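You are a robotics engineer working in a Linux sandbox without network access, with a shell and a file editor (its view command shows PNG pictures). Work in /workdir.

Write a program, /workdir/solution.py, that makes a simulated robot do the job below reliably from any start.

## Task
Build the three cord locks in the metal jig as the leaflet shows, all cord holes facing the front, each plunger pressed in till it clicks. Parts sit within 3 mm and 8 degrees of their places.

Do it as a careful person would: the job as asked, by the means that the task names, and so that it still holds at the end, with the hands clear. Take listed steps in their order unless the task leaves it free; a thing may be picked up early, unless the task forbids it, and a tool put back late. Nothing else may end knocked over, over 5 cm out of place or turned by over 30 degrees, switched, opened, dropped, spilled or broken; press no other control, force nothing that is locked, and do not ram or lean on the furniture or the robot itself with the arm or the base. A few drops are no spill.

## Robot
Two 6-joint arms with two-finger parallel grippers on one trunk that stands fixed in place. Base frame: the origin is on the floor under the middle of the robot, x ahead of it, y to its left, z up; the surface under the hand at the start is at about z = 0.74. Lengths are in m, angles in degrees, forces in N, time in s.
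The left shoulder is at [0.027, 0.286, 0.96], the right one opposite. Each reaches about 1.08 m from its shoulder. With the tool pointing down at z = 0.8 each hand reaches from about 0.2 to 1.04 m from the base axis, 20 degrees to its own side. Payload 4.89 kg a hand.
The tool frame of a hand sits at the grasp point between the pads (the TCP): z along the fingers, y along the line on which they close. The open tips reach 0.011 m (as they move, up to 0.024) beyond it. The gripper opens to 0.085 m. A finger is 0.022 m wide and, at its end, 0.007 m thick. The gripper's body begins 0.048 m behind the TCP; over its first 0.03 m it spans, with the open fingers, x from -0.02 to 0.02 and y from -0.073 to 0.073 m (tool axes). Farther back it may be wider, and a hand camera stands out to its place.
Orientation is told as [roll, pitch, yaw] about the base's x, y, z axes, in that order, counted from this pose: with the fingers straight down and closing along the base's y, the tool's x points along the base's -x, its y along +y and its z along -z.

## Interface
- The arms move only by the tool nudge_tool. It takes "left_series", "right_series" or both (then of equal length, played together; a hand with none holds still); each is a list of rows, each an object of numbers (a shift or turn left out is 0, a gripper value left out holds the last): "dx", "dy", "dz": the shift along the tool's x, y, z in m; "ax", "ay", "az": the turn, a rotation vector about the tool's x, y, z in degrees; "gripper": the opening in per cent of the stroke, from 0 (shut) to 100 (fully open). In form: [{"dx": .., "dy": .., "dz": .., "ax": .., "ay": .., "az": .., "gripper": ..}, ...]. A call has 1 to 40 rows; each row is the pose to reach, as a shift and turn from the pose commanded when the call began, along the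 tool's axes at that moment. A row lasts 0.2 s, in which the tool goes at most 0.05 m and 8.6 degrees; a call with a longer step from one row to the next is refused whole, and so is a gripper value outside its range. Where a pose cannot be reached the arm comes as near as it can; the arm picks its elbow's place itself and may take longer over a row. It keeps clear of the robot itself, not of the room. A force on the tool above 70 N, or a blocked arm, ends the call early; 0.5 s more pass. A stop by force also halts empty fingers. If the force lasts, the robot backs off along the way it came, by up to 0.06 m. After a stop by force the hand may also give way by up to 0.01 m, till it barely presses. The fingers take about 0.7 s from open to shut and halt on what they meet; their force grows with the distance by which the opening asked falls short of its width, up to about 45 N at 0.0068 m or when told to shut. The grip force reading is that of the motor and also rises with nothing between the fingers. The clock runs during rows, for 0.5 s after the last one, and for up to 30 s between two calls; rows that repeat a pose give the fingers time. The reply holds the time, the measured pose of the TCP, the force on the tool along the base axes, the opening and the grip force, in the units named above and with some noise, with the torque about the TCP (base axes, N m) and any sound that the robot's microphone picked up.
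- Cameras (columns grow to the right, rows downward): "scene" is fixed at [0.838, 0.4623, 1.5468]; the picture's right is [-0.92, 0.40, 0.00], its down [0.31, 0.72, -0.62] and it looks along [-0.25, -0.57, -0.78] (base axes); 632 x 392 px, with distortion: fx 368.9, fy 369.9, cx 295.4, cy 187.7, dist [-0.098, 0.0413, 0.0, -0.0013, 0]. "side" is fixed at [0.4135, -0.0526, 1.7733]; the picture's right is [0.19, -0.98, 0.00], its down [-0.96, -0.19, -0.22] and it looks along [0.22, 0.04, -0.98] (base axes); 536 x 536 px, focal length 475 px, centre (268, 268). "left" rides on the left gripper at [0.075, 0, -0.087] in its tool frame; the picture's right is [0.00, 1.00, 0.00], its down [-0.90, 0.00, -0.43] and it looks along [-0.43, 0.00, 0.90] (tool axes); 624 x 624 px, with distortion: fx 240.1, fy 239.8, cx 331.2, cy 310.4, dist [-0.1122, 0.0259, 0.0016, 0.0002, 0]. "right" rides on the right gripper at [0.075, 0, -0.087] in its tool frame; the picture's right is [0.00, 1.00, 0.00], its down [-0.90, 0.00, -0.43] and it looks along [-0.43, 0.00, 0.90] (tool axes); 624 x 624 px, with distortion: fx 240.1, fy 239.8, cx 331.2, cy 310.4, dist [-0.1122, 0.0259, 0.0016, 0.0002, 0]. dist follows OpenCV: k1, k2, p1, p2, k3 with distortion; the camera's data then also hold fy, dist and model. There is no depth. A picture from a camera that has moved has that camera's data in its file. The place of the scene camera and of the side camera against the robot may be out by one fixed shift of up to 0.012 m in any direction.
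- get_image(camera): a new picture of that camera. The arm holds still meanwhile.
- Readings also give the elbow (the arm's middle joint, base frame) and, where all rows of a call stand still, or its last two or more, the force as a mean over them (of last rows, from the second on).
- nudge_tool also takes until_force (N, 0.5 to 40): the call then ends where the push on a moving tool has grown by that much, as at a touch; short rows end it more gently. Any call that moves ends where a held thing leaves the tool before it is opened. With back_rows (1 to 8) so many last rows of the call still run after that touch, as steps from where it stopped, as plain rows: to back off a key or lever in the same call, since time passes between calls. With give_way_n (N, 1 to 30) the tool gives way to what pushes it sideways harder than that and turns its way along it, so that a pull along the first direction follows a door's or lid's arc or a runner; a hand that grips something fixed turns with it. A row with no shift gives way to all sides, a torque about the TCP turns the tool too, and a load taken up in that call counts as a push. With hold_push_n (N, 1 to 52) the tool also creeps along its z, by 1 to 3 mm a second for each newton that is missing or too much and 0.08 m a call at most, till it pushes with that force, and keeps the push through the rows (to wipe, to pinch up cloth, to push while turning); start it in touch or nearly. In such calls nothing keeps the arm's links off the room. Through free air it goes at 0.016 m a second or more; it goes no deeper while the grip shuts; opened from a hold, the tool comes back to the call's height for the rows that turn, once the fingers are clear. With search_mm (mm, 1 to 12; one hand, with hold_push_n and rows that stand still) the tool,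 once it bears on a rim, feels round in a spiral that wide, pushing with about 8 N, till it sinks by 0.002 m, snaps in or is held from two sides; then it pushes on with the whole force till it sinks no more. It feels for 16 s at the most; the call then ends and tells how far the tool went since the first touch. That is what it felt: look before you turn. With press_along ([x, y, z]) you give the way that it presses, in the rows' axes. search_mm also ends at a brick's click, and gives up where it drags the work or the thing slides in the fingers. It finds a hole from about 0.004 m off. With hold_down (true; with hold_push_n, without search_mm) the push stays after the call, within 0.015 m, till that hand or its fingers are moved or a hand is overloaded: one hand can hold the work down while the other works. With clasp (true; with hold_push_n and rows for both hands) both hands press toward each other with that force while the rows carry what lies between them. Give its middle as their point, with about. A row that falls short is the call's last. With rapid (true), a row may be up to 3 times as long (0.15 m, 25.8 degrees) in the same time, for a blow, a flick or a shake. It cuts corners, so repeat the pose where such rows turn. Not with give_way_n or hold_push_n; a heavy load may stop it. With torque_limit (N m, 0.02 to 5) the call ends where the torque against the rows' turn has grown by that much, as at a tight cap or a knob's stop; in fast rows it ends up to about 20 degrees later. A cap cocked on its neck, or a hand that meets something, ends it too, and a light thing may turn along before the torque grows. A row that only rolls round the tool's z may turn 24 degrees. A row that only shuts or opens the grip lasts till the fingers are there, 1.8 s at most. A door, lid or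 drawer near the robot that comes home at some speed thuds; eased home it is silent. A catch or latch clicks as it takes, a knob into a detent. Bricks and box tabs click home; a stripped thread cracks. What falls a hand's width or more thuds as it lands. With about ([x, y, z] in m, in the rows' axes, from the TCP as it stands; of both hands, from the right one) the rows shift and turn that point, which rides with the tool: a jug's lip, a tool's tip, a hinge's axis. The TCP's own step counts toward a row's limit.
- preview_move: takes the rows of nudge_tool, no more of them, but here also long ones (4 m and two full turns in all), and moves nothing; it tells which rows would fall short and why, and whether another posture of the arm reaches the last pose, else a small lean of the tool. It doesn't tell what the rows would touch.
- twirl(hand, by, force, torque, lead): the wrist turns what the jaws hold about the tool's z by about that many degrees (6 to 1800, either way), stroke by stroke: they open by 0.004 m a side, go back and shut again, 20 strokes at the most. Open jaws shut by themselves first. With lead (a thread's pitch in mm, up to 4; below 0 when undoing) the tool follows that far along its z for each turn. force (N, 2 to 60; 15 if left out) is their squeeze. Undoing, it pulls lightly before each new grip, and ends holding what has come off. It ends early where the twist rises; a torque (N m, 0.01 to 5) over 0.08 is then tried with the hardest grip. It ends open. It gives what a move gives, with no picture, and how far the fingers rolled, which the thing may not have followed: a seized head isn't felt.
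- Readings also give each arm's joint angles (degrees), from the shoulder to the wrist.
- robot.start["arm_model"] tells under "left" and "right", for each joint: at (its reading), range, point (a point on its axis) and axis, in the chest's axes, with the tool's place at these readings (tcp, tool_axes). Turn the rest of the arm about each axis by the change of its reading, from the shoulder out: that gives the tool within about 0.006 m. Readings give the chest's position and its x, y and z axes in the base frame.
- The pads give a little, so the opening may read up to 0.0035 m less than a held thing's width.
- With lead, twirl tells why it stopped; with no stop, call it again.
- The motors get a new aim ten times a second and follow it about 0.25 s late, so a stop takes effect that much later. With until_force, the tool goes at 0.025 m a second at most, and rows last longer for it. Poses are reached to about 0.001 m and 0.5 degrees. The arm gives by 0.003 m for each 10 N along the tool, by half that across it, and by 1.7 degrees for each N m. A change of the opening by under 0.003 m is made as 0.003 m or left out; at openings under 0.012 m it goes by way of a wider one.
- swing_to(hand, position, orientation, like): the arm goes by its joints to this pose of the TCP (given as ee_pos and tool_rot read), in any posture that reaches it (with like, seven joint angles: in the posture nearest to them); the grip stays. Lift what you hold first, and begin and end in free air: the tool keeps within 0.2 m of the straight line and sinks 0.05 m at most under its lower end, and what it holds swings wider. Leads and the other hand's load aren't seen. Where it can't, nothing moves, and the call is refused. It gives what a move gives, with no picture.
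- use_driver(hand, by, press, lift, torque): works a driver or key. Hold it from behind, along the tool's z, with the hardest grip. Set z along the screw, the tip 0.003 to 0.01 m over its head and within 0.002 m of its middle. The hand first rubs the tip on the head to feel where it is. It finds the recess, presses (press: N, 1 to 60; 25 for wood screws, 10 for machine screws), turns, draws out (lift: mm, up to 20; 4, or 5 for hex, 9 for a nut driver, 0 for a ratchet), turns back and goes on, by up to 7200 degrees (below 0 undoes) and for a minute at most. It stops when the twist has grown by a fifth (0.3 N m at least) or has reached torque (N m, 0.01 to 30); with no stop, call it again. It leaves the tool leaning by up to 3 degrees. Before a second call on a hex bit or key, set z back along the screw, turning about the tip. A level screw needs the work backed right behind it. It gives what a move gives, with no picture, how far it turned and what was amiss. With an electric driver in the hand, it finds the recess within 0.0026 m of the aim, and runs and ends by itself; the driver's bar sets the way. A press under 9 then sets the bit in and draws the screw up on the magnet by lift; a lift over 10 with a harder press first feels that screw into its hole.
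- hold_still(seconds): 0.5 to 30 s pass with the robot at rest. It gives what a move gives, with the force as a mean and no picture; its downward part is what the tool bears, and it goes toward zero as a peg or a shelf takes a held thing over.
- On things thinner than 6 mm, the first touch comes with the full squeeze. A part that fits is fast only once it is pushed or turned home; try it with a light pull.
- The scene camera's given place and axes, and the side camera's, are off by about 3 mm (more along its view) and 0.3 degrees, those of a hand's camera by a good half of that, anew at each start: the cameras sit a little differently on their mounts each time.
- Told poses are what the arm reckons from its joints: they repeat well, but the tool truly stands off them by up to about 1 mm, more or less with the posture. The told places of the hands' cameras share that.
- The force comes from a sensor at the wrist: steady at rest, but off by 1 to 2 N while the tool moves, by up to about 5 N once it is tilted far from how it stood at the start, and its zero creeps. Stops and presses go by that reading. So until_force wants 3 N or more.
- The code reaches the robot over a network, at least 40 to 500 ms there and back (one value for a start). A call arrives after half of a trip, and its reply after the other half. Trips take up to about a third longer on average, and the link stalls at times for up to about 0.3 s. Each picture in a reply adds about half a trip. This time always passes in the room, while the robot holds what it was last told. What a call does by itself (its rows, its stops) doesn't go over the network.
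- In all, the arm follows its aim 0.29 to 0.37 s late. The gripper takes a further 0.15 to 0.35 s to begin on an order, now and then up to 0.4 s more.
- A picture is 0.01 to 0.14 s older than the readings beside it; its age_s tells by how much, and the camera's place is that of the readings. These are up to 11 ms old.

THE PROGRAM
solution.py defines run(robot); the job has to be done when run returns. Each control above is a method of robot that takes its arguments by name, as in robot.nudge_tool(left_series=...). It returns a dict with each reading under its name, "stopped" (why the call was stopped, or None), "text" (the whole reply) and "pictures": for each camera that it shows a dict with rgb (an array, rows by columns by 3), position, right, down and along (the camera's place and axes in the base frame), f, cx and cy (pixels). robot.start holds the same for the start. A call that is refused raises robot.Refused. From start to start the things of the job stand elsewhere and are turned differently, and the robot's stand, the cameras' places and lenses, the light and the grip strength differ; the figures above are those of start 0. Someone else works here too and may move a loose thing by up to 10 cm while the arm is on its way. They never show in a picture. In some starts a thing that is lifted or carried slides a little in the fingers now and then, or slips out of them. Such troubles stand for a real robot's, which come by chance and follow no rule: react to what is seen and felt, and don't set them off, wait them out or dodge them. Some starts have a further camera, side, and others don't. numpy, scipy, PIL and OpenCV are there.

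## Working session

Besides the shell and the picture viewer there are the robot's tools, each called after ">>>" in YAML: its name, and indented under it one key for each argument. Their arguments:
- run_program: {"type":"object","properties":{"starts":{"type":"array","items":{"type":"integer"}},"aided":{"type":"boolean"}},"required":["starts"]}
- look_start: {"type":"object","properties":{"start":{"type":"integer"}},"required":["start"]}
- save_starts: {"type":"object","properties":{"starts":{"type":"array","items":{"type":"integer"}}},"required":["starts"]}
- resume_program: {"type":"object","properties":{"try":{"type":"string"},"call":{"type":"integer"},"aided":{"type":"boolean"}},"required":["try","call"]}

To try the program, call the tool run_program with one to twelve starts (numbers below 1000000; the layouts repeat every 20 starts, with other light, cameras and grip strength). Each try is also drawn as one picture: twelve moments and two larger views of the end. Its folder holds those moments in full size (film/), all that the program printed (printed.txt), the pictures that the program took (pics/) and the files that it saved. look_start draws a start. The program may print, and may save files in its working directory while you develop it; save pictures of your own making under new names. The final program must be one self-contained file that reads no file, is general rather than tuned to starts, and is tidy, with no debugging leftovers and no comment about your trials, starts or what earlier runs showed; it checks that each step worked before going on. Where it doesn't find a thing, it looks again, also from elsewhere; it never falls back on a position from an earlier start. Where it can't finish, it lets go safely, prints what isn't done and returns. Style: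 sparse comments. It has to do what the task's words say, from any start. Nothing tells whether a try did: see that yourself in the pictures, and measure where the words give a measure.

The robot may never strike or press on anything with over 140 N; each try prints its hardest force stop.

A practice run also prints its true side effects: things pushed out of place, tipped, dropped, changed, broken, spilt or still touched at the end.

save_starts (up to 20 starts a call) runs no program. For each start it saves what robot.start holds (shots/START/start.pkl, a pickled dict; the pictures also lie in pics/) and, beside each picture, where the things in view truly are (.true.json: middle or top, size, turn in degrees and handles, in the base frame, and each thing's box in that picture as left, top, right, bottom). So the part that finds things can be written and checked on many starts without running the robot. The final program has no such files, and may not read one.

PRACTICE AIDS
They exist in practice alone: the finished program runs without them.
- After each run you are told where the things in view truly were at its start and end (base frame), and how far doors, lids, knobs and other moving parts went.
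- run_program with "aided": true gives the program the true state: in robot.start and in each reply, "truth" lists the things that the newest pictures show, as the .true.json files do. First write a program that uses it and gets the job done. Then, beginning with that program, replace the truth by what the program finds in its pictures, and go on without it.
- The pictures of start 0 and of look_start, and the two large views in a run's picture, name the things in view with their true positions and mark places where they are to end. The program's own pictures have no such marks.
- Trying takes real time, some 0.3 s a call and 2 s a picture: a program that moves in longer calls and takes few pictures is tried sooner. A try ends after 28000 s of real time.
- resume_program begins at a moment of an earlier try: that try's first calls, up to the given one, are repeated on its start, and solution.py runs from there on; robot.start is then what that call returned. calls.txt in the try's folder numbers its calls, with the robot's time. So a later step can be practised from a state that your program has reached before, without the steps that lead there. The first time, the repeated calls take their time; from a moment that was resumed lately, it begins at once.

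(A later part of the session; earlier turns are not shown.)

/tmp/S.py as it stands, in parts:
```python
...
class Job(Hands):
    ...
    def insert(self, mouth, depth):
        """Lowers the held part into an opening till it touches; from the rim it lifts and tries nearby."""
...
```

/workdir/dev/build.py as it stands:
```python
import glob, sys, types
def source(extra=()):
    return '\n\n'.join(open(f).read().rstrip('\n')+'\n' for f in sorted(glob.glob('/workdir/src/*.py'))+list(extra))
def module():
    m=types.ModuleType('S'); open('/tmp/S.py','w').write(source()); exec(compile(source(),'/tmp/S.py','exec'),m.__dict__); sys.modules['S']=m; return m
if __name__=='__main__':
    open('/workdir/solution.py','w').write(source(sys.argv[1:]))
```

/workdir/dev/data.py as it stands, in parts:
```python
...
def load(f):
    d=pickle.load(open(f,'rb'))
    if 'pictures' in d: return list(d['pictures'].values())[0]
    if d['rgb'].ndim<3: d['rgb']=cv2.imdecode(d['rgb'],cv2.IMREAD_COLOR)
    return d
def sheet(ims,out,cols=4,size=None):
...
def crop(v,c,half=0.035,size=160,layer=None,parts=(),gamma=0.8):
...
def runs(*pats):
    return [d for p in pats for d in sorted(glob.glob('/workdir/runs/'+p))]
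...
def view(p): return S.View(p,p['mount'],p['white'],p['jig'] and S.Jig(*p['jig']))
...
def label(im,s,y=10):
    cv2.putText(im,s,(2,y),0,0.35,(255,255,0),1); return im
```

```bash
cd /workdir && cat src/70_hands.py src/80_job.py
```

```text
# ---------------------------------------------------------------- moving parts about

GRIP_DEPTH = {"barrel": 14 * MM, "plunger": 10 * MM, "spring": 7 * MM}
GRIP_OPENING = {"barrel": 0.0, "plunger": 0.0, "spring": 8.5 * MM}
TURN_GRIP = {"barrel": 8 * MM, "plunger": 4.5 * MM, "spring": 3 * MM}
PLAY = 16 * MM
ASIDE = [0, -2.5, 2.5, -5, 5, -7.5, 7.5]
# Stances for close pictures: cost, lean, and how far the fingertips are past the spot.
OBLIQUE = [(0, 35, 0.03), (15, 20, 0.0), (30, 35, -0.03), (35, 0, -0.03), (50, 20, -0.06)]
OVERHEAD = [(0, 0, 0.075), (40, -20, 0.035), (60, 0, 0.045)]
# Stances for a look over the table: ahead of the jig, to the arm's own side, and lean.
SURVEY = [(-0.08, -0.03, 0), (0.07, 0.03, 20), (0.07, 0.17, 20), (0.07, 0.32, 20), (-0.06, 0.33, 0), (-0.08, 0.17, 0)]


def crowding(room):
    """A cost, in degrees of yaw, for passing close to things."""
    return 40 * max(0.0, 1 - room / (9 * MM)) + 400 * max(0.0, 1 - room / (3 * MM))


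def top_grasps(part):
    """Upright hands on the part, each with a cost and the width that it grips; best with the cord hole in view."""
    if abs(part.axis[2]) > 0.98:
        tip = part.centre + (part.half - GRIP_DEPTH[part.kind]) * UP
        best = 0.0 if part.hole is None else wrap(bearing(part.hole), 180)
        for yaw in best + np.arange(-210, 211, 6):
            off = 0.0 if part.hole is None else abs(wrap(yaw - best, 180))
            for aside in ASIDE if part.kind == "spring" else [0]:
                yield off + 0.1 * abs(yaw) + 8 * abs(aside), Pose(tip + aside * MM * heading(yaw), yaw), 2 * part.radius
        return
    middle = part.centre + 6 * MM * part.axis * (part.kind == "plunger")
    deepest = max(middle[2] - 8 * MM, part.lowest + 2.5 * MM)
    for rise, aside in product([0, 2] if part.kind == "spring" else [0, 4, 6, 7.5, 10.5], ASIDE):
        cost = rise ** 2 + 8 * abs(aside)
        for yaw in bearing(part.axis) + np.arange(-180, 181, 180):
            tip = np.r_[middle[:2], deepest + rise * MM] + aside * MM * heading(yaw)
            yield cost + 0.1 * abs(yaw), Pose(tip, yaw), 2 * part.radius
        if abs(part.axis[2]) < 0.2 and rise < 8:
            for yaw, skew in product(bearing(part.axis) + np.arange(-270, 271, 180), (0, -10, 10)):
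                tip = np.r_[part.centre[:2], deepest + rise * MM] + aside * MM * heading(yaw)
                yield cost + 60 + 3 * abs(skew), Pose(tip, yaw + skew), 2 * part.half


def turning_grasps(part):
    """Leaning hands from which a turn stands a lying part up or lays an inverted one down.

    The hand leans less toward its camera than away from it.
    """
    if part.tilt > 170:
        ways = [(UP, -heading(yaw), yaw, 90.0, part.shape[0, 0]) for yaw in range(-180, 180, 15)]
    else:
        ends = [end for end in [part.axis, -part.axis][:1 + (part.kind == "spring")] if -0.15 < end[2] < 0.999]
        ways = [(end, unit(UP - end[2] * end), bearing(-end), np.degrees(np.arccos(end[2])), part.radius)
                for end in ends]
    for end, side, yaw, swing, radius in ways:
        corner = part.centre + (part.half - TURN_GRIP[part.kind]) * end - (radius - 2 * MM) * side
        for way in (1, -1):
            pose = Pose(corner, wrap(yaw + 90 - 90 * way), way * swing / 2 - 7)
            pose.tip += PAD * np.sign(pose.axes[:, 0] @ side) * pose.axes[:, 0]
            yield 0.1 * abs(pose.yaw), pose, 2 * radius


def resting_lean(held):
    """The hand's lean at which the held part comes to stand, or else to lie."""
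    rests = {0: 0, LYING_TILT[held.kind]: 8, 180: 0 if held.kind == "spring" else 16}

    def cost(lean):
        tilt = Pose(np.zeros(3), 0, lean).give(held).tilt
        return min(abs(tilt - rest) + extra for rest, extra in rests.items()) + 0.05 * abs(lean)
    return min(range(-57, 47), key=cost)


class Hands:
    """Both arms over the table: looking, picking up and putting down."""

    def __init__(self, robot):
        self.arms = [Arm(robot, "left"), Arm(robot, "right")]
        self.arm, self.scene, self.misses = self.arms[1], None, []

    def working_first(self):
        return sorted(self.arms, key=lambda arm: arm is not self.arm)

    def use(self, arm):
        if arm is not self.arm:
            self.park()
            self.arm = arm

    def park(self):
        self.travel(Pose([0.45, 0.45 * self.arm.sign, TABLE + 0.24], 0), STROKE)

    def travel(self, goal, opening=None):
        """Goes over to the goal, as low as the things on the way allow; over all loose parts if the way is long."""
        arm = self.arm
        start, widest = arm.pose, max(arm.width, opening or 0)
        lowest = min(start.tip[2], goal.tip[2])
        if level_gap(start.tip, goal.tip) > 0.06:
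            points, radii = arm.balls([start, goal], widest)
            hanging = np.array([[start.tip[2]], [goal.tip[2]]]) - points[..., 2] + radii
            lowest = max(lowest, TABLE + 0.04 + hanging.max())
        for level in lowest + np.arange(0, 0.25, 0.008):
            corners, way = arm.route(*(pose.raised(max(0, level - pose.tip[2])) for pose in (start, goal)))
            if self.scene is None or arm.room(self.scene, way, widest) > 7.5 * MM:
                break
        if level - start.tip[2] > 1 * MM and opening is not None and abs(opening - arm.width) > 3 * MM:
            arm.rise(level - start.tip[2])
        corners = [pose for pose in corners if all(pose.steps_to(end, 2.5 * MM, 1.0) > 1 for end in (arm.pose, goal))]
        arm.follow(*corners, goal, opening=opening)

    def set_up(self):
        """Finds the jig and calibrates each hand's camera on it."""
        for arm in self.arms:
            self.use(arm)
            for x, y, yaw in ((0.54, 0.1, 0), (0.62, 0.0, 0), (0.5, 0.22, -15), (0.48, -0.1, 10), (0.62, 0.25, 0)):
                self.travel(Pose([x, y * arm.sign, TABLE + 0.2], yaw * arm.sign, 15), STROKE)
                view = arm.look()
                score, jig = spot_jig(view)
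                if score > 0.55 and self.calibrate(view, jig):
                    break
            else:
                raise Trouble("the jig was not found")

    def calibrate(self, first, jig):
        arm, views = self.arm, [first]
        jig, _, agreement = calibrate(views, jig)
        if agreement < 0.6:
            return False
        for ahead, height, yaw, lean in ((0.0, 0.09, 0, 0), (0.03, 0.05, 65, 0), (0.01, 0.05, 0, 25),
                                         (0.02, 0.05, 0, -12), (0.03, 0.05, -65, 0)):
            yaw = jig.yaw + yaw * arm.sign
            pose = Pose(jig.origin + ahead * heading(yaw) + height * UP, yaw, lean)
            while not arm.reaches(pose):
                pose = arm.drawn_in(pose, 0.01)
            self.travel(pose)
            views.append(arm.look())
        jig, mount, agreement = calibrate(views, jig)
        if agreement > 0.7:
            arm.jig, arm.mount, arm.white = jig, mount, table_colour(views, jig)
        return agreement > 0.7

    def survey(self, shift=0.0):
        """Looks over the whole work area with both cameras."""
        views = {arm: [] for arm in self.arms}
        for arm in self.working_first():
            self.use(arm)
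            for x, y, lean in SURVEY:
                spot = arm.jig.place([x - abs(shift), (y + shift) * arm.sign, 0.125])
                self.travel(Pose(spot, arm.jig.yaw, lean), STROKE)
                views[arm].append(arm.look())
        self.scene = Scene(sum(views.values(), []), self.arm.jig, self.scene)

    def vantage(self, spot, yaw=0.0, above=False):
        """A list with a close picture of the spot, a low one from about that side or one from above; or empty."""
        arm, options = self.arm, []
        for cost, lean, ahead in OVERHEAD if above else OBLIQUE:
            for swing in range(-105, 106, 15) if above else range(-30, 31, 15):
                for height in np.arange(0.03, 0.13, 0.01):
                    pose = Pose(spot + ahead * heading(yaw + swing) + height * UP, yaw + swing, lean)
                    if arm.reaches(pose.raised(0.02)) and arm.room(self.scene, [pose], STROKE) > 12 * MM:
                        options.append((cost + height / MM + abs(swing) * (0.4 if above else 1.5), pose))
                        break
        if not options:
            return []
        self.travel(min(options, key=lambda option: option[0])[1], STROKE)
        return [arm.look()]

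    def examine(self, rough, views=None):
        """The part near that place as close pictures show it, or None; the scene is brought up to date."""
        if views is None and rough.kind == "spring":
            views = self.vantage(rough.centre) + self.vantage(rough.centre, above=True)
        elif views is None:
            side = 1 if self.arm.pose.yaw > 0 else -1
            views = [view for yaw in (55, 0, -55) for view in self.vantage(rough.centre, yaw * side)]
        lift = self.arm.jig.origin[2] - self.scene.jig.origin[2]
        part = identify(views, rough, self.scene.floors(rough.centre) + [lift, 0.0])
        self.scene.remove(rough)
        if part:
            self.scene.add(part)
        return part, views

    def choose(self, part, grasps, least=0.0):
        """The best grasp that the working arm reaches, as pose and opening; or None."""
        options = []
        for cost, pose, width in grasps:
            cost += 300 * sum(abs(wrap(pose.yaw - miss.yaw, 180)) < 15 and np.linalg.norm(pose.tip - miss.tip) < 6 * MM
                              for miss in self.misses)
            if self.arm.reaches(pose) and self.arm.reaches(pose.raised(0.04)):
                shut = self.arm.room(self.scene, [pose], width, part)
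                for play, extra in ((PLAY, 0), (PLAY / 2, 12)):
                    room = min(shut, self.arm.room(self.scene, [pose, pose.raised(0.02)], width + play, part))
                    if room > least:
                        options.append((cost + extra + crowding(room), (pose, width + play)))
        return min(options, key=lambda option: option[0])[1] if options else None

    def approach(self, part, grasps, least=-3 * MM):
        """Brings the open hand over the best grasp, and gives that."""
        grasp = self.choose(part, grasps, least)
        if grasp is None:
            raise Trouble(f"the fingers have no room at the {part.name}")
        over = grasp[0].raised(0.03)
        while self.arm.room(self.scene, [over], STROKE) < 9 * MM and over.tip[2] < TABLE + 0.15:
            over = over.raised(0.005)
        self.misses.append(grasp[0])
        self.travel(over, STROKE)
        return grasp

    def pick(self, part, views, grasps, least=-3 * MM):
        """Takes the part after a last look."""
        arm = self.arm
        planned, _ = self.approach(part, grasps(part), least)
        seen, _ = self.examine(part, views + [arm.look()])
        if not seen or seen.kind != part.kind or abs(seen.tilt - part.tilt) > 30:
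            raise Trouble(f"the {part.name} is no longer as it was")
        self.misses.pop()
        alike = [g for g in grasps(seen) if abs(g[1].yaw - planned.yaw) < 25 and abs(g[1].lean - planned.lean) < 25]
        pose, opening = self.choose(seen, alike, least - 2 * MM) or (None, None)
        if pose is None:
            raise Trouble(f"the fingers have no room at the {part.name}")
        self.misses.append(pose)
        arm.follow(pose.raised(arm.aim.tip[2] - pose.tip[2]))
        self.grasp(seen, pose, opening)

    def grasp(self, part, pose, opening):
        """Goes down from above the pose and shuts the fingers on the part."""
        arm = self.arm
        arm.grip(opening)
        if arm.feel_down(pose, 6.0, 3 * MM)["stopped"]:
            raise Trouble(f"the fingers met something at the {part.name}")
        arm.grip(GRIP_OPENING[part.kind])
        if not EMPTY < arm.width < opening - PLAY / 2 + 3 * MM:
            raise Trouble(f"the fingers did not close on the {part.name}")
        self.misses.pop()
        self.scene.remove(part)
        arm.held = arm.pose.take(part)
        arm.held.centre[1] = 0.0

    def release(self):
        arm = self.arm
        part, arm.held = arm.pose.give(arm.held), None
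        arm.grip(arm.width + 10 * MM)
        self.scene.add(part)
        arm.rise(0.03)
        return part

    def put_down(self, suits=lambda part: True):
        """Sets the held part on a free spot in front of the jig."""
        arm, scene, lean = self.arm, self.scene, resting_lean(self.arm.held)
        spots = plane(arm.jig.place([-0.16, 0, -JIG_HEIGHT]), 0.24, 0.02)[7:-7].reshape(-1, 3)
        free = scene.room(spots)
        cost = np.linalg.norm(spots - arm.pose.tip, axis=1) - 6 * np.minimum(free, 0.07)
        for spot in spots[np.argsort(cost)[:120]]:
            for yaw in sorted(range(-90, 91, 30), key=lambda yaw: abs(yaw - arm.pose.yaw) + abs(yaw)):
                pose = Pose(spot, yaw, lean).bringing(arm.held.centre, spot)
                pose = pose.raised(spot[2] - min(pose.give(arm.held).lowest, pose.tip[2] - PAD * abs(pose.axes[2, 0])))
                if (arm.reaches(pose) and arm.reaches(pose.raised(0.05))
                        and arm.room(scene, [pose], arm.width + PLAY) > 12 * MM and suits(pose.give(arm.held))):
                    arm.rise(0.015)
                    self.travel(pose.raised(0.012))
                    arm.feel_down(pose.raised(-3 * MM), 4.0, 1.5 * MM)
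                    return self.release()
        raise Trouble("no free spot on the table")

    def clear_away(self, part, level):
        """Brings a part that cannot be made out where it is to the bare table; wide fingers sweep in at that level."""
        grasps = [(cost + extra, pose.raised(level - pose.tip[2]), width + margin)
                  for cost, pose, width in top_grasps(part) for extra, margin in ((0, 12 * MM), (60, 4 * MM))]
        self.grasp(part, *self.approach(part, grasps, 0.0))
        self.arm.rise(0.025)
        return self.put_down()
# ---------------------------------------------------------------- the job

BARREL_LENGTH = 33 * MM
MIDDLE_LEVEL = {"barrel": 16.5 * MM, "spring": 11 * MM, "plunger": 33 * MM}
MOUTH_LEVEL = {"barrel": POCKET_DEPTH, "spring": BARREL_LENGTH, "plunger": BARREL_LENGTH}
SHOWS_FROM = {"barrel": 13 * MM, "spring": BARREL_LENGTH, "plunger": 42 * MM}
WAY_IN = {"barrel": POCKET_DEPTH, "spring": 7 * MM, "plunger": 15 * MM}
STEPS = [(kind, colour) for kind in ("barrel", "spring", "plunger") for colour in POCKETS]
SURVEY_SHIFTS = [0.0, 0.0, 0.0, 0.04, -0.04, 0.0, 0.07, -0.07]


class Job(Hands):
    def __init__(self, robot):
        super().__init__(robot)
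        self.done, self.clicked = [], {}
        self.up_to_date = self.stray_spring = False
        self.seats = {colour: np.array([0, y, -POCKET_DEPTH]) for colour, y in POCKETS.items()}

    def seat(self, colour):
        """The middle of that barrel's foot in its pocket."""
        return self.arm.jig.place(self.seats[colour])

    def built(self, kind, colour):
        seat = self.seat(colour)
        return Part(kind, colour, seat + MIDDLE_LEVEL[kind] * UP, brim=seat[2] + SHOWS_FROM[kind])

    def loose(self):
        built = [self.built(*step) for step in self.done]
        return [part for part in self.scene.parts if apart(part.centre, built, 0.012)]

    def note_built(self):
        self.scene.parts = self.loose() + [self.built(*step) for step in self.done]

    def take_arm_for(self, spot, stay=False):
        if not (stay and self.arm.reaches(Pose(spot + 0.08 * UP, 0))):
            self.use(min(self.working_first(), key=lambda arm: max(arm.distance(spot), EASY_REACH)))

    def find(self, kind, colour):
        """A loose part of that sort as seen from close by, with the pictures."""
        def doubt(part):
            return part.kind != kind, sum(np.linalg.norm(miss.tip - part.centre) < 0.015 for miss in self.misses)

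        colour = None if kind == "spring" else colour
        for rough in sorted((part for part in self.loose() if part.colour == colour), key=doubt):
            self.take_arm_for(rough.centre)
            if kind == "spring" and among_labels(self.arm.jig.local(rough.centre)):
                rough = self.clear_away(rough, self.arm.jig.origin[2] + 3 * MM)
            part, views = self.examine(rough)
            if part and part.kind == kind:
                return part, views
        raise Trouble(f"no loose {colour or 'steel'} {kind} was found")

    def stand_up(self, part, views):
        """Turns the part toward upright, or first carries it to where there is room for that."""
        if self.choose(part, turning_grasps(part), 4 * MM):
            self.pick(part, views, turning_grasps, 2 * MM)
            self.put_down()
        else:
            self.pick(part, views, top_grasps)
            self.put_down(lambda part: part.standing or self.choose(part, turning_grasps(part), 10 * MM))

    def upright_at(self, foot):
        """The pose that stands the held part on that point with its cord hole to the front."""
        held = self.arm.held
        return Pose(foot, self.arm.jig.yaw - askew(held)).bringing(held.foot, foot)

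    def line_up(self, foot):
        """Hovers there till a picture shows the part sitting in the fingers as reckoned."""
        arm = self.arm
        arm.rise(0.015)
        self.travel(self.upright_at(foot))
        for _ in range(4):
            seen = in_hand(arm.look(), arm.pose, arm.held)
            if seen is None:
                break
            arm.held = seen
            if arm.aim.steps_to(self.upright_at(foot), 1.5 * MM, 4.0) == 1:
                return True
            arm.follow(self.upright_at(foot))
        return False

    def fetch(self, kind, colour, foot):
        """Ends with the part upright in a hand, its foot at that point of the jig and its cord hole to the front."""
        for _ in range(8):
            part, views = self.find(kind, colour)
            if not part.standing or kind == "spring" and part.lowest > self.scene.table + 6 * MM:
                self.stand_up(part, views)
                continue
            self.pick(part, views, top_grasps)
            arm, other = self.working_first()
            if not arm.reaches(Pose(arm.jig.place(foot) + 0.04 * UP, 0)):
                self.put_down(lambda part: other.distance(part.centre) < arm.distance(part.centre))
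            elif abs(askew(arm.held)) > 45 or not self.line_up(arm.jig.place(foot)):
                self.put_down()
            else:
                return
        raise Trouble(f"the {part.name} could not be taken the right way round")

    def insert(self, mouth, depth):
        """Lowers the held part into an opening till it touches; from the rim it lifts and tries nearby."""
        arm = self.arm
        for spot in [mouth] * 2 + [mouth + 1.8 * MM * heading(yaw) for yaw in (0, 180, 60, 240, 120, 300)]:
            arm.follow(self.upright_at(spot + 5 * MM * UP))
            arm.feel_down(self.upright_at(spot - (depth + 3 * MM) * UP), 5.0, 1.5 * MM)
            if mouth[2] - arm.pose.give(arm.held).foot[2] > depth / 2:
                return
            arm.rise(6 * MM)
        raise Trouble(f"the {arm.held.name} did not go in")

    def press_again(self, colour):
        """Presses on the plunger's head with shut fingers."""
        arm = self.arm
        head = Pose(self.seat(colour) + (MIDDLE_LEVEL["plunger"] + 15 * MM) * UP, arm.pose.yaw)
        arm.grip(0.0)
        arm.follow(head.raised(0.01))
        for force in (25.0, 40.0):
            if not arm.clicked:
                arm.feel_down(head.raised(-0.025), force, 1 * MM)
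        arm.rise(0.025)

    def install(self, kind, colour):
        mouth = self.seats[colour] + MOUTH_LEVEL[kind] * UP
        self.fetch(kind, colour, mouth + 8 * MM * UP)
        arm = self.arm
        arm.clicked = False
        self.insert(arm.jig.place(mouth), WAY_IN[kind])
        if kind == "plunger":
            arm.feel_down(arm.pose.raised(-0.02), 20.0, 1 * MM)
            self.clicked[colour] = arm.clicked
        self.release()
        if kind == "plunger" and not arm.clicked:
            self.press_again(colour)
            self.clicked[colour] = arm.clicked

    def inspect(self, kind, colour):
        """The barrel in that pocket, if close pictures show it and this part of its lock in their places."""
        self.take_arm_for(self.seat(colour), stay=True)
        spot = self.seat(colour) + 0.02 * UP
        views = self.vantage(spot) + self.vantage(spot, above=True)
        if len(views) < 2:
            raise Trouble(f"there is no clear view of the {colour} pocket")
        barrel = confirm(views, self.built("barrel", colour), 0.05 * MM if kind == "plunger" else 3 * MM)
        if barrel is None:
            return None
        pocket = np.array([0, POCKETS[colour]])
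        self.seats[colour][:2] = pocket + np.clip(self.arm.jig.local(barrel.centre)[:2] - pocket, -1 * MM, 1 * MM)
        if kind == "spring":
            if not coil_in_bore(views[1], barrel):
                views[1:] = self.vantage(spot, -np.copysign(60, self.arm.pose.yaw), above=True)
            return barrel if any(coil_in_bore(view, barrel) for view in views[1:]) else None
        if kind == "plunger":
            there = confirm(views, self.built(kind, colour), 3 * MM) and hollow(views[1:], barrel) < 0.15
        else:
            there = hollow(views, barrel) > 0.25
        barrel, clarity = find_hole(views[:1], barrel, 1 * MM)
        return barrel if there and clarity > 1.4 else None

    def in_place(self, kind, colour):
        """Whether that part is where it belongs; a barrel that sits askew is turned to the front, with all in it."""
        for tolerance in (3.5, 4.0, 5.0, 6.0):
            barrel = self.inspect(kind, colour)
            if barrel is None:
                break
            if kind == "spring" or abs(wrap(bearing(barrel.hole) - self.arm.jig.yaw, 180)) < tolerance:
                return True
            self.grasp(barrel, *self.approach(barrel, top_grasps(barrel)))
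            self.arm.follow(self.upright_at(barrel.foot + 1.5 * MM * UP))
            self.arm.feel_down(self.upright_at(barrel.foot - 2 * MM * UP), 4.0, 1 * MM)
            self.release()
        return False

    def fell_in(self, kind, colour):
        """Whether a part is in place after a mishap; a plunger that was never pressed goes back to the table."""
        if kind != "plunger" or colour in self.clicked:
            return self.in_place(kind, colour)
        if self.inspect(kind, colour) or all(part.colour != colour for part in self.loose()):
            self.clear_away(self.built(kind, colour), self.seat(colour)[2] + BARREL_LENGTH + 2.5 * MM)
        return False

    def let_go(self):
        """Frees the working hand; what it holds goes onto the table."""
        arm = self.arm
        if arm.held:
            arm.rise(0.02)
            self.put_down()
        else:
            arm.grip(arm.width + 10 * MM)
            arm.rise(0.03)

    def work_on(self, kind, colour):
        """Tries a step till it is seen to be done; after a mishap it looks the table over, also from other places."""
        for attempt, shift in enumerate(SURVEY_SHIFTS):
            try:
                if not self.up_to_date:
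                    self.let_go()
                    self.survey(shift)
                    self.note_built()
                if not ((attempt or kind == "spring" and self.stray_spring) and self.fell_in(kind, colour)):
                    self.install(kind, colour)
                    if not self.in_place(kind, colour):
                        raise Trouble("it does not sit right")
                self.up_to_date = True
                return kind != "plunger" or self.clicked[colour]
            except MISHAPS as trouble:
                self.up_to_date = False
                self.stray_spring |= kind == "spring"
                print(f"At the {colour} lock's {kind}, {trouble}.")
        return False

    def build(self):
        self.set_up()
        for index, (kind, colour) in enumerate(STEPS):
            if all(step in self.done for step in STEPS[:index] if step[1] == colour) and self.work_on(kind, colour):
                self.done.append((kind, colour))
                self.note_built()

    def withdraw(self):
        for _ in range(3):
            try:
                self.let_go()
                return self.park()
            except MISHAPS as trouble:
                print(f"While withdrawing, {trouble}.")


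def run(robot):
    job = Job(robot)
    try:
        job.build()
    except MISHAPS as trouble:
        print(f"Stopping: {trouble}.")
    finally:
        job.withdraw()
        left = [f"{kind} of the {colour} lock" for kind, colour in STEPS if (kind, colour) not in job.done]
        print("Not done: " + ", ".join(left) + "." if left else "All three cord locks are built.")
```

```bash
cd /workdir && cat dev/hook.py dev/fault.py dev/data.py dev/show.py dev/t_scene.py dev/t_ident.py
```

```text
# ======== practice only
import pickle, inspect as _inspect
_N = [0]; _T = [None]
def _where():
    return [f.function for f in _inspect.stack()[2:9] if f.function not in ("<listcomp>", "look", "picture")]
def _picture(self):
    o = self.robot.get_image(camera=self.side)
    p = o["pictures"][self.side]; _T[0] = o.get("truth"); _N[0] += 1
    w = _where()
    d = dict(p); d["rgb"] = cv2.imencode(".png", p["rgb"])[1]
    h = self.held
    d.update(tip=self.pose.tip, axes=self.pose.axes, yaw=self.pose.yaw, lean=self.pose.lean, width=self.width, side=self.side, truth=_T[0], where=w, mount=self.mount, white=self.white,
             jig=self.jig and (self.jig.origin, self.jig.yaw), held=h and (h.kind, h.colour, h.centre, h.axis, h.hole), step=_STEP[0], rough=_ROUGH[0])
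    pickle.dump(d, open("p%03d.pkl" % _N[0], "wb"))
    return p
Arm.picture = _picture
_STEP = [None]; _ROUGH = [None]
def _wrap(cls, name, before):
    f = getattr(cls, name)
    def g(self, *a, **k):
        before(self, *a, **k); return f(self, *a, **k)
    g.__name__ = name; setattr(cls, name, g)
_wrap(Job, "install", lambda s, *a: _STEP.__setitem__(0, a))
_wrap(Hands, "examine", lambda s, r, *a: _ROUGH.__setitem__(0, (r.kind, r.colour, r.centre, r.axis)))
_LOG = open("log.txt", "w")
_play = Arm.play
def _play2(self, poses, opening=None, **o):
    w = _where(); held = self.held and self.held.name
    r = self.robot.nudge_tool
    try:
        return _play(self, poses, opening, **o)
    finally:
        g = poses[-1]; R = _LAST[0]
        _LOG.write("%6.1f p%d %s %s rows%d held=%s tip %s yaw %.1f lean %.1f err %s w %.1f F %s %s %s %s\n" % (R["t"], _N[0], self.side[0], "<".join(x for x in w[:4] if x not in ("g", "_play2")), len(poses), held, np.round(self.pose.tip * 1e3, 1), self.pose.yaw, self.pose.lean,
            np.round((self.pose.tip - g.tip) * 1e3, 1), self.width * 1e3, np.round(R[self.side + "_force"], 1), o or "", (R["stopped"] or "")[:150], R.get("heard") or "")); _LOG.flush()
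Arm.play = _play2
_LAST = [None]
_read = Arm.read
def _read2(self, reply, asked=None):
    _LAST[0] = reply; _read(self, reply, asked)
Arm.read = _read2
_in_hand = in_hand
def in_hand(view, pose, held):
    r = _in_hand(view, pose, held)
    _LOG.write("INHAND %s %s\n" % (held.name, None if r is None else (np.round((r.centre - held.centre) * 1e3, 1), round(askew(held), 1), round(askew(r), 1))))
    return r
_identify = identify
def identify(views, rough, floors):
    r = _identify(views, rough, floors)
    _LOG.write("IDENT p%d %s -> %s\n" % (_N[0], rough.name, r and (r.name, np.round(r.centre * 1e3, 1), round(r.tilt), r.hole is not None and round(bearing(r.hole)))))
    return r
_inspect_ = Job.inspect
def _inspect2(self, kind, colour):
    r = _inspect_(self, kind, colour)
    _LOG.write("INSPECT p%d %s %s -> %s\n" % (_N[0], colour, kind, r and (np.round(self.arm.jig.local(r.centre) * 1e3, 1), r.hole is not None and round(wrap(bearing(r.hole) - self.arm.jig.yaw, 180), 1))))
    return r
Job.inspect = _inspect2
# ======== practice only: injected faults
_RNG = [None]; _FAULTS = [0]; _HIT = []; _P = {"barrel": 0.4, "spring": 0.6, "plunger": 0.8}
def _rng(arm):
    if _RNG[0] is None: _RNG[0] = np.random.default_rng(int(arm.robot.start["pictures"]["left"]["rgb"].sum()))
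    return _RNG[0]
_travel = Hands.travel
def _travel2(self, goal, opening=None):
    a = self.arm
    if a.held and _FAULTS[0] < 5 and "line_up" in _where()[:2] + [_inspect.stack()[1].function] and _STEP[0] not in _HIT and _rng(a).random() < _P[a.held.kind]:
        _FAULTS[0] += 1; _HIT.append(_STEP[0])
        gap = np.linalg.norm((goal.tip - a.pose.tip)[:2])
        back = max(0.0, _rng(a).uniform(-0.006, 0.03) if _rng(a).random() < 0.5 else _rng(a).uniform(0, 0.09))
        share = max(0.1, 1 - back / gap)
        stop = a.pose.toward(goal, share); stop.tip[2] = goal.tip[2] + _rng(a).uniform(0, 0.012) + min(back, 0.01)
        _travel(self, stop)
        name, a.held = a.held.name, None
        print("FAULT drop", name, np.round(a.jig.local(a.pose.tip) * 1e3), "p%d" % _N[0])
        on = (goal.tip - stop.tip) * [1, 1, 0]; on *= min(1, 0.012 / (np.linalg.norm(on) + 1e-9))
        a.play([Pose(a.pose.tip + on * k / 4, a.pose.yaw, a.pose.lean) for k in range(1, 5)], a.width + 0.012)
        a.rise(0.012)
        raise Trouble(f"the {name} slipped out of the fingers")
    return _travel(self, goal, opening)
Hands.travel = _travel2
_insert = Job.insert
def _insert2(self, mouth, depth):
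    a = self.arm
    if _rng(a).random() < 0.12:
        off = _rng(a).choice([-1, 1]) * _rng(a).uniform(1.5, 3.0) * MM
        print("FAULT offset", a.held.name, round(off * 1e3, 1), "p%d" % _N[0])
        a.held.centre[0] += off
        a.follow(self.upright_at(mouth + 8 * MM * UP))
    return _insert(self, mouth, depth)
Job.insert = _insert2
import pickle, cv2, numpy as np, glob
from PIL import Image
def load(f):
    d=pickle.load(open(f,'rb'))
    if 'pictures' in d: return list(d['pictures'].values())[0]
    if d['rgb'].ndim<3: d['rgb']=cv2.imdecode(d['rgb'],cv2.IMREAD_COLOR)
    return d
def sheet(ims,out,cols=4,size=None):
    h,w=ims[0].shape[:2]
    if size: h,w=int(h*size/w),size
    W=np.zeros(((len(ims)+cols-1)//cols*h,cols*w,3),'u1')
    for i,m in enumerate(ims):
        m=np.clip(m,0,255).astype('u1')
        if m.ndim==2: m=np.dstack([m]*3)
        W[i//cols*h:i//cols*h+h,i%cols*w:i%cols*w+w]=cv2.resize(m,(w,h),interpolation=cv2.INTER_AREA if m.shape[1]>w else cv2.INTER_CUBIC)
    Image.fromarray(W).save(out)
import sys; sys.path.insert(0,'/workdir/dev'); sys.path.insert(0,'/workdir')
import build
S=build.module()
np.set_printoptions(precision=2,suppress=True,linewidth=200)
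SETS=sorted(glob.glob('/workdir/runs/007_start*')+glob.glob('/workdir/runs/008_start*'),key=lambda d:int(d.split('start')[-1])%20)
def survey_views(d,tags=('find','s0','s1','s2','s3','c0','c1','c2','c3')):
    C=pickle.load(open('/workdir/dev/calib.pkl','rb')); J,T=pickle.load(open(d+'/truth.pkl','rb'))
    jig=S.Jig(J,0); out=[]; seen={}
    for a in ('left','right'):
        m=C[d,a][2] if np.linalg.norm(C[d,a][0]-J)<0.01 else np.zeros(6)
        ps=[load(f'{d}/{a}_{k}.pkl') for k in tags]
        for p in ps:
            for t in p['truth']: seen[t['name'],round(t['centre'][0],2),round(t['centre'][1],2)]=t
        vs=[S.View(p,m) for p in ps]
        white=S.table_colour(vs,jig)
        out+=[S.View(p,m,white,jig) for p in ps]
    return jig,out,list(seen.values())
def true_part(t):
    n=t['name'].split(); kind=n[-1]; col=n[0] if kind!='spring' else None
    return kind,col,np.array(t['centre']),t['tilt'],t['yaw']
def crop(v,c,half=0.035,size=160,layer=None,parts=(),gamma=0.8):
    uv=v.project(np.array(c)); h=max(8,int(half*240/np.linalg.norm(v.origin-c)))
    src=v.rgb if layer is None else np.dstack([v.layers[layer]]*3)
    k=size/(2*h); M=np.array([[-k,0,size/2+k*uv[0]],[0,-k,size/2+k*uv[1]]])
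    im=cv2.warpAffine(np.float32(src),M,(size,size),flags=cv2.INTER_CUBIC)
    im=(255*(np.clip(im,0,255)/255)**gamma).astype('u1').copy()
    for p in parts:
        P=p.outline(v)[0] if hasattr(p,'outline') else p
        for q in v.project(P)@M[:,:2].T+M[:,2]: cv2.circle(im,(int(round(q[0])),int(round(q[1]))),0,(255,255,0))
    return im
def runs(*pats):
    return [d for p in pats for d in sorted(glob.glob('/workdir/runs/'+p))]
def pics(dirs,where=None):
    for d in dirs:
        for f in sorted(glob.glob(d+'/p*.pkl')):
            p=pickle.load(open(f,'rb'))
            if where and not where(p): continue
            p['rgb']=cv2.imdecode(p['rgb'],cv2.IMREAD_COLOR); p['file']=f[len('/workdir/runs/'):-4]
            yield p
def view(p): return S.View(p,p['mount'],p['white'],p['jig'] and S.Jig(*p['jig']))
def pose(p):
    q=S.Pose(p['tip'],p['yaw'],p['lean']); q.axes=p['axes']; return q
def truth(p,kind,colour,near,reach=0.025):
    c=[t for t in p['truth'] or [] if 'cord lock '+kind in t['name'] and (colour or '') in t['name'] and np.linalg.norm(np.array(t['centre'])-near)<reach]
    return min(c,key=lambda t:np.linalg.norm(np.array(t['centre'])-near)) if c else None
def label(im,s,y=10):
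    cv2.putText(im,s,(2,y),0,0.35,(255,255,0),1); return im
import sys; sys.path.insert(0,'/workdir/dev')
from data import *
# show.py run:x,y,z:first-last ... crops round a point
ims=[]
for a in sys.argv[1:]:
    d,c,ns=a.split(':'); c=np.array(eval(c))/1e3
    for n in eval('['+ns+']'):
        p=load(runs(d)[0]+'/p%03d.pkl'%n); v=view(p)
        ims.append(label(crop(v,c,0.045,210,gamma=0.7),'%s %d %s'%(d,n,p['where'][1][:7])))
sheet(ims,'v/show.png',6)
import sys,resource; sys.path.insert(0,'/workdir/dev')
from mkexam import *
def surveys(d):
    g=[]
    for p in pics([d],lambda p:'survey' in p['where']):
        g.append(p)
        if len(g)==12: yield g; g=[]
if __name__=='__main__':
  for d in runs(*sys.argv[1:]):
    sc=None
    for g in surveys(d):
        vs=[view(p) for p in sorted(g,key=lambda p:p['side'])]; sc=S.Scene(vs,S.Jig(*g[-1]['jig']),sc); del vs
        T={}
        for p in g:
            for t in p['truth'] or []:
                if 'cord lock' in t['name']: T[t['name'],round(t['centre'][0],2),round(t['centre'][1],2)]=t
        J=sc.jig; seat=lambda c:abs(J.local(np.array(c))[0])<0.004 and min(abs(J.local(np.array(c))[1]-y) for y in S.POCKETS.values())<0.004
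        miss=[(t['name'],t['centre']) for t in T.values() if not seat(t['centre']) and not any(q.name.split()[0]==t['name'].replace('cord lock ','').split()[0] and np.linalg.norm((q.centre-t['centre'])[:2])<0.007 for q in sc.parts)]
        extra=[(q.name,(q.centre*1e3).astype(int).tolist()) for q in sc.parts if not any(np.linalg.norm((q.centre-t['centre'])[:2])<0.007 for t in T.values())]
        extra=[(n[0]+n.split()[-1][0],(J.local(np.array(c)/1e3)*1e3).astype(int).tolist()[:2]) for n,c in extra if abs(J.local(np.array(c)/1e3)[1])<0.3 and J.local(np.array(c)/1e3)[0]>-0.25]
        if miss or extra: print(g[0]['file'][2:],'MISS %s'%miss if miss else '',' '.join('%s%s'%e for e in extra),flush=True)
  print(resource.getrusage(0).ru_maxrss//1000,'MB')
import sys,time; sys.path.insert(0,'/workdir/dev')
from mkexam import *
R={}
for g in groups(runs(*sys.argv[1:])):
    kind,col,c,ax=g[0]['rough']; t=truth(g[-1],kind,col,c)
    vs=[view(p) for p in g]; fl=floors(g[0],t)
    f=S.identify(vs,S.Part(kind,col,c,ax),fl)
    if not t or not f:
        if t or f: print(g[0]['file'],len(g),kind,col,t and t['tilt'],f and f.name)
        continue
    e=0 if f.hole is None else S.wrap(S.bearing(f.hole)-t['yaw']-90,180)
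    last=S.match_shape(vs[-1:],[f],6*MM)
    r=np.r_[(f.centre-t['centre'])*1e3,e,abs(f.tilt-t['tilt']),S.distinct(vs,f),S.distinct(vs[-1:],f),np.linalg.norm(last.centre-f.centre)*1e3]
    R.setdefault((kind,t['tilt']>10),[]).append(r)
    if f.kind!=kind or np.abs(r[:3]).max()>2 or abs(e)>6 or r[4]>10: print(g[0]['file'],f.name,r)
for k,r in sorted(R.items()): r=np.array(r); print(k,len(r),'mean',r.mean(0),'std',r.std(0)[:4],'min',r.min(0)[5:7],'max',r.max(0)[7].round(1))
```

```bash
cd /workdir && export OMP_NUM_THREADS=1 OPENBLAS_NUM_THREADS=1; cat runs/023_start166/printed.txt; echo; cat runs/023_start168/printed.txt; echo; cat runs/023_start169/printed.txt; echo; cat runs/023_start170/printed.txt; cat dev/mkexam.py
```

```text
At the black lock's barrel, no loose black barrel was found.
FAULT drop spring [ -3. -70.  52.] p80
At the teal lock's spring, the spring slipped out of the fingers.
FAULT drop red plunger [-1. 58. 58.] p121
At the red lock's plunger, the red plunger slipped out of the fingers.
FAULT drop black plunger [-0. -5. 66.] p146
At the black lock's plunger, the black plunger slipped out of the fingers.
At the black lock's plunger, the fingers did not close on the black plunger.
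At the black lock's plunger, the fingers did not close on the black plunger.
At the black lock's plunger, the fingers did not close on the black plunger.
At the black lock's plunger, no loose black plunger was found.
At the black lock's plunger, no loose black plunger was found.
At the black lock's plunger, no loose black plunger was found.
At the black lock's plunger, no loose black plunger was found.
Not done: plunger of the black lock.

At the teal lock's barrel, the teal barrel slipped out of the fingers.
FAULT drop spring [19. 52. 54.] p71
At the red lock's spring, the spring slipped out of the fingers.
FAULT drop spring [40.  2. 58.] p98
At the black lock's spring, the spring slipped out of the fingers.
At the teal lock's spring, no loose steel spring was found.
At the teal lock's spring, the spring is no longer as it was.
At the teal lock's spring, no loose steel spring was found.
At the teal lock's spring, no loose steel spring was found.
At the teal lock's spring, no loose steel spring was found.
At the teal lock's spring, no loose steel spring was found.
At the teal lock's spring, the spring is no longer as it was.
At the teal lock's spring, no loose steel spring was found.
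FAULT drop red plunger [-5. 56. 65.] p317
At the red lock's plunger, the red plunger slipped out of the fingers.
At the red lock's plunger, no loose red plunger was found.
At the red lock's plunger, the red plunger is no longer as it was.
At the red lock's plunger, no loose red plunger was found.
At the red lock's plunger, no loose red plunger was found.
At the red lock's plunger, no loose red plunger was found.
At the red lock's plunger, no loose red plunger was found.
At the red lock's plunger, the red plunger is no longer as it was.
Not done: spring of the teal lock, plunger of the red lock, plunger of the teal lock.

FAULT drop black barrel [-30.  40.  43.] p35
At the black lock's barrel, the black barrel slipped out of the fingers.
FAULT offset teal barrel 2.8 p61
FAULT drop spring [-16.  36.  50.] p66
At the red lock's spring, the spring slipped out of the fingers.
FAULT drop red plunger [-3. 56. 64.] p122
At the red lock's plunger, the red plunger slipped out of the fingers.
FAULT drop teal plunger [ -3. -78.  69.] p163
At the teal lock's plunger, the teal plunger slipped out of the fingers.
At the teal lock's plunger, no loose teal plunger was found.
At the teal lock's plunger, no loose teal plunger was found.
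At the teal lock's plunger, the fingers did not close on the teal plunger.
At the teal lock's plunger, the teal plunger is no longer as it was.
At the teal lock's plunger, no loose teal plunger was found.
At the teal lock's plunger, no loose teal plunger was found.
At the teal lock's plunger, the fingers did not close on the teal plunger.
Not done: plunger of the teal lock.

FAULT drop red barrel [14. 63. 40.] p28
At the red lock's barrel, the red barrel slipped out of the fingers.
At the red lock's barrel, no loose red barrel was found.
At the red lock's barrel, no loose red barrel was found.
At the red lock's barrel, no loose red barrel was found.
At the red lock's barrel, no loose red barrel was found.
At the red lock's barrel, no loose red barrel was found.
At the red lock's barrel, no loose red barrel was found.
At the red lock's barrel, no loose red barrel was found.
FAULT offset black barrel 2.3 p188
FAULT drop teal barrel [ -4. -55.  38.] p198
At the teal lock's barrel, the teal barrel slipped out of the fingers.
FAULT drop spring [36. 60. 49.] p226
At the black lock's spring, the spring slipped out of the fingers.
FAULT offset spring 2.5 p245
FAULT drop black plunger [-24. -79.  68.] p260
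At the black lock's plunger, the black plunger slipped out of the fingers.
FAULT offset teal plunger -2.3 p286
Not done: barrel of the red lock, spring of the red lock, plunger of the red lock.
import sys; sys.path.insert(0,'/workdir/dev')
from data import *
MM=1e-3
def groups(dirs,want=lambda p:True):
    """examine pictures (with the last look, if any) of each part"""
    for d in dirs:
        g=[]
        for p in pics([d],lambda p:'examine' in p['where'] or 'pick' in p['where']):
            if 'pick' in p['where']:
                if g and want(g[0]): yield g+[p]
                g=[]
            else:
                if g and (np.abs(g[0]['rough'][2]-p['rough'][2]).max()>1e-6 or int(p['file'][-3:])-int(g[-1]['file'][-3:])>1):
                    if want(g[0]): yield g
                    g=[]
                g.append(p)
def checks(dirs,want=lambda p:True):
    for d in dirs:
        g=[]
        for p in pics([d],lambda p:'in_place' in p['where'] and want(p)):
            g.append(p)
            if len(g)==2: yield g; g=[]
def floors(p,t):
    z=p['jig'][0][2]-0.016
    return z+np.array([0,0.008,0.012]) if t and t['centre'][2]>0.76 else [z]
```

```bash
cd /workdir && export OMP_NUM_THREADS=1 OPENBLAS_NUM_THREADS=1; python dev/t_scene.py '023_start166' '023_start170' 2>&1 | tail -30
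```

```text
3_start166/p013  ss[-33, -259]
3_start166/p038  ss[-30, -259]
3_start166/p081  ss[-33, -259]
3_start166/p122  ss[-30, -259]
3_start166/p147 MISS [('black cord lock plunger', [0.751, 0.002, 0.772])] bb[0, -10] ss[-48, -219] ss[0, 12] ss[1, -26]
3_start166/p161 MISS [('black cord lock plunger', [0.751, 0.003, 0.771])] bb[2, -6] ss[-48, -222]
3_start166/p175 MISS [('black cord lock plunger', [0.753, -0.004, 0.771])] bb[3, -9] ss[-48, -224] ss[21, -51] ss[26, -71] ss[26, 9]
3_start166/p189  ss[94, 44] ss[-51, -222] ss[27, 46]
3_start166/p206  ss[-48, -222]
3_start166/p223  ss[-48, -227] ss[24, -10] ss[27, -69] ss[101, -162] ss[27, 69] ss[27, 9] ss[29, 44] ss[117, 171]
3_start166/p240  ss[62, 46] ss[-51, -222] ss[27, 44] ss[27, -42] ss[27, 66] ss[101, -147] ss[27, 1] ss[101, -172] ss[27, -64]
3_start166/p257  ss[59, 41] ss[-48, -222]
3_start170/p029  ss[-30, 71] ss[-27, 46]
3_start170/p049  ss[-54, -251] ss[-29, 72] ss[-27, 47]
3_start170/p069  ss[-49, -254] ss[-29, 72] ss[0, 69]
3_start170/p089  ss[-29, 72] ss[-32, 49]
3_start170/p109  ss[-54, -251] ss[-29, 72]
3_start170/p129  ss[-29, 72] ss[30, 19] ss[30, 42] ss[27, 62] ss[-32, 49] ss[29, -35] ss[29, -10] ss[27, 84]
3_start170/p149  rp[42, -285] ss[-32, 72] ss[27, 52] ss[27, 29] ss[27, 74] ss[27, 7] ss[91, -147] ss[27, 97] ss[26, -67]
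3_start170/p172  ss[-54, -251] ss[-29, 72] ss[-27, 47]
3_start170/p199  ss[-30, 71] ss[-30, 49]
3_start170/p227  ss[-30, 71] ss[-30, 49]
3_start170/p261  ss[-66, -216] ss[-29, 72] ss[-27, 47] ss[-8, -74]
457 MB
```

```bash
cd /workdir && export OMP_NUM_THREADS=1 OPENBLAS_NUM_THREADS=1; python dev/show.py '023_start170:(576,131,766):29,30,31,34,35,36' '023_start166:(751,2,772):147,148,149,153,154,159' '023_start166:(823,60,749):189,190,191,203,204,205' '023_start168:(662,73,763):128,129,130,149,150,151' '023_start169:(590,-67,765):178,179,180,226,227,228' 2>&1 | tail; grep -n IDENT runs/023_start168/log.txt | tail -42
```

```text
339:IDENT p171 spring -> None
361:IDENT p188 spring -> None
365:IDENT p190 spring -> None
387:IDENT p207 spring -> None
391:IDENT p209 spring -> None
413:IDENT p226 spring -> None
417:IDENT p228 spring -> None
440:IDENT p245 spring -> None
444:IDENT p247 spring -> None
448:IDENT p249 spring -> None
452:IDENT p251 spring -> None
456:IDENT p253 spring -> None
459:IDENT p255 spring -> None
462:IDENT p257 spring -> ('spring', array([654.1,  77. , 763.3]), 0, False)
464:IDENT p258 spring -> ('spring', array([644.5,  75. , 762.3]), 90, False)
486:IDENT p275 spring -> None
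489:IDENT p277 spring -> None
493:IDENT p279 spring -> None
497:IDENT p281 spring -> None
501:IDENT p283 spring -> None
505:IDENT p285 spring -> None
509:IDENT p287 spring -> None
512:IDENT p289 spring -> None
516:IDENT p291 spring -> None
519:IDENT p293 spring -> None
539:IDENT p308 red plunger -> ('red plunger', array([ 744.3, -199.8,  748.3]), 82, False)
541:IDENT p309 red plunger -> ('red plunger', array([ 744.3, -199.8,  748.3]), 82, False)
554:IDENT p312 red plunger -> ('red plunger', array([524.5, -59.7, 748.2]), 82, False)
556:IDENT p313 red plunger -> ('red plunger', array([524.4, -59.7, 748.2]), 82, False)
569:IDENT p316 red plunger -> ('red plunger', array([524.3, -60.7, 753.7]), 0, -98)
571:IDENT p317 red plunger -> ('red plunger', array([524.2, -60.8, 753.7]), 0, -97)
601:IDENT p334 red plunger -> None
623:IDENT p351 red plunger -> ('red plunger', array([636.7,  73.2, 761.5]), 95, False)
625:IDENT p352 red plunger -> ('red barrel', array([644.5,  80.4, 760.5]), 0, 179)
647:IDENT p369 red plunger -> None
669:IDENT p386 red plunger -> None
691:IDENT p403 red plunger -> None
713:IDENT p420 red plunger -> None
735:IDENT p437 red plunger -> ('red plunger', array([622.4,  59. , 765.2]), 82, False)
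737:IDENT p438 red plunger -> None
756:IDENT p453 black plunger -> ('black plunger', array([ 513.9, -258.9,  761.2]), 0, -154)
758:IDENT p454 black plunger -> ('black plunger', array([ 513.9, -258.9,  761.2]), 0, 25)
```

View /workdir/v/show.png

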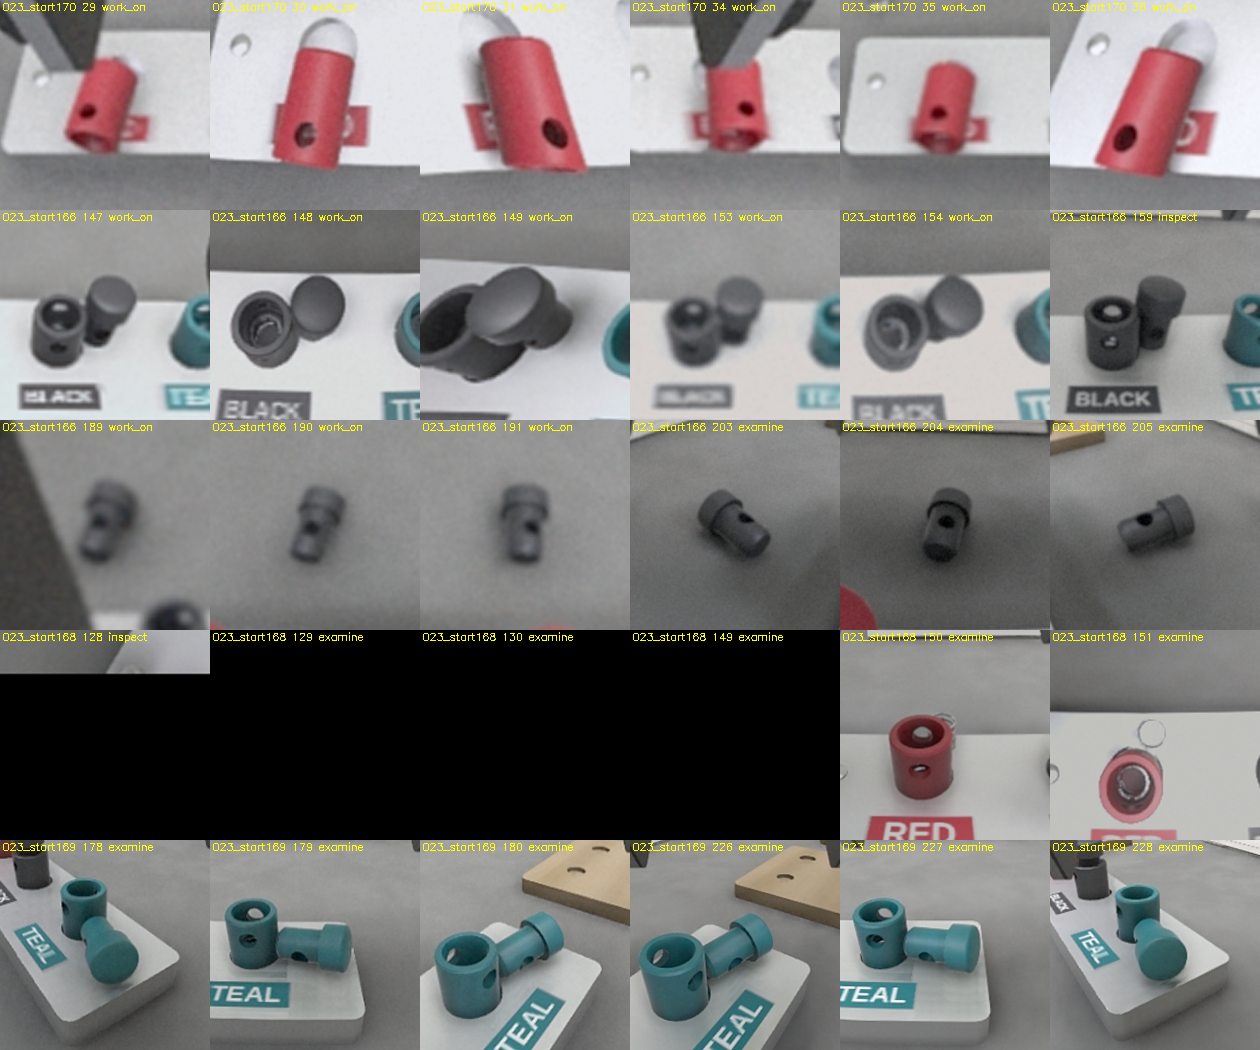

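```bash
cd /workdir && export OMP_NUM_THREADS=1 OPENBLAS_NUM_THREADS=1; grep -n IDENT runs/023_start166/log.txt | head -12; cat > dev/t_black.py <<'E'
import sys; sys.path.insert(0,'/workdir/dev')
from data import *
ims=[]
for a in sys.argv[1:]:
    d,c,ns=a.split(':')
    for n in eval('['+ns+']'):
        p=load(runs(d)[0]+'/p%03d.pkl'%n); v=view(p)
        cc=np.array(eval(c))/1e3 if c else p['rough'][2]
        ims.append(label(crop(v,cc,0.045,156,gamma=0.7),'%s %d'%(d[-6:],n))); ims.append(crop(v,cc,0.045,156,layer='black'))
sheet(ims,'v/show.png',8)
E
python dev/t_black.py '023_start166::32,33,34,35,36,37' '023_start166:(823,60,749):189,190,191,192,194,195,196,200,203,204,205,220,221,222' 2>&1 | tail
```

```text
33:IDENT p27 red barrel -> ('red barrel', array([630.8,  66.4, 756.9]), 0, -172)
35:IDENT p28 red barrel -> ('red barrel', array([630.8,  66.4, 756.8]), 0, -172)
53:IDENT p34 black barrel -> None
58:IDENT p37 black plunger -> ('black plunger', array([ 698.7, -204.2,  761.4]), 0, 2)
80:IDENT p54 black barrel -> ('black barrel', array([685. ,  87.8, 756.7]), 0, -103)
82:IDENT p55 black barrel -> ('black barrel', array([684.9,  87.9, 756.4]), 0, -102)
100:IDENT p61 teal barrel -> ('teal barrel', array([850.5,  46.3, 756.9]), 0, -91)
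102:IDENT p62 teal barrel -> ('teal barrel', array([850.5,  46.3, 756.9]), 0, -91)
120:IDENT p67 spring -> ('spring', array([ 8.277e+02, -2.000e-01,  7.463e+02]), 0, False)
122:IDENT p68 spring -> ('spring', array([ 8.277e+02, -2.000e-01,  7.463e+02]), 0, False)
140:IDENT p73 spring -> ('spring', array([809. ,  56. , 747.2]), 0, False)
142:IDENT p74 spring -> ('spring', array([809. ,  56. , 747.2]), 0, False)
```

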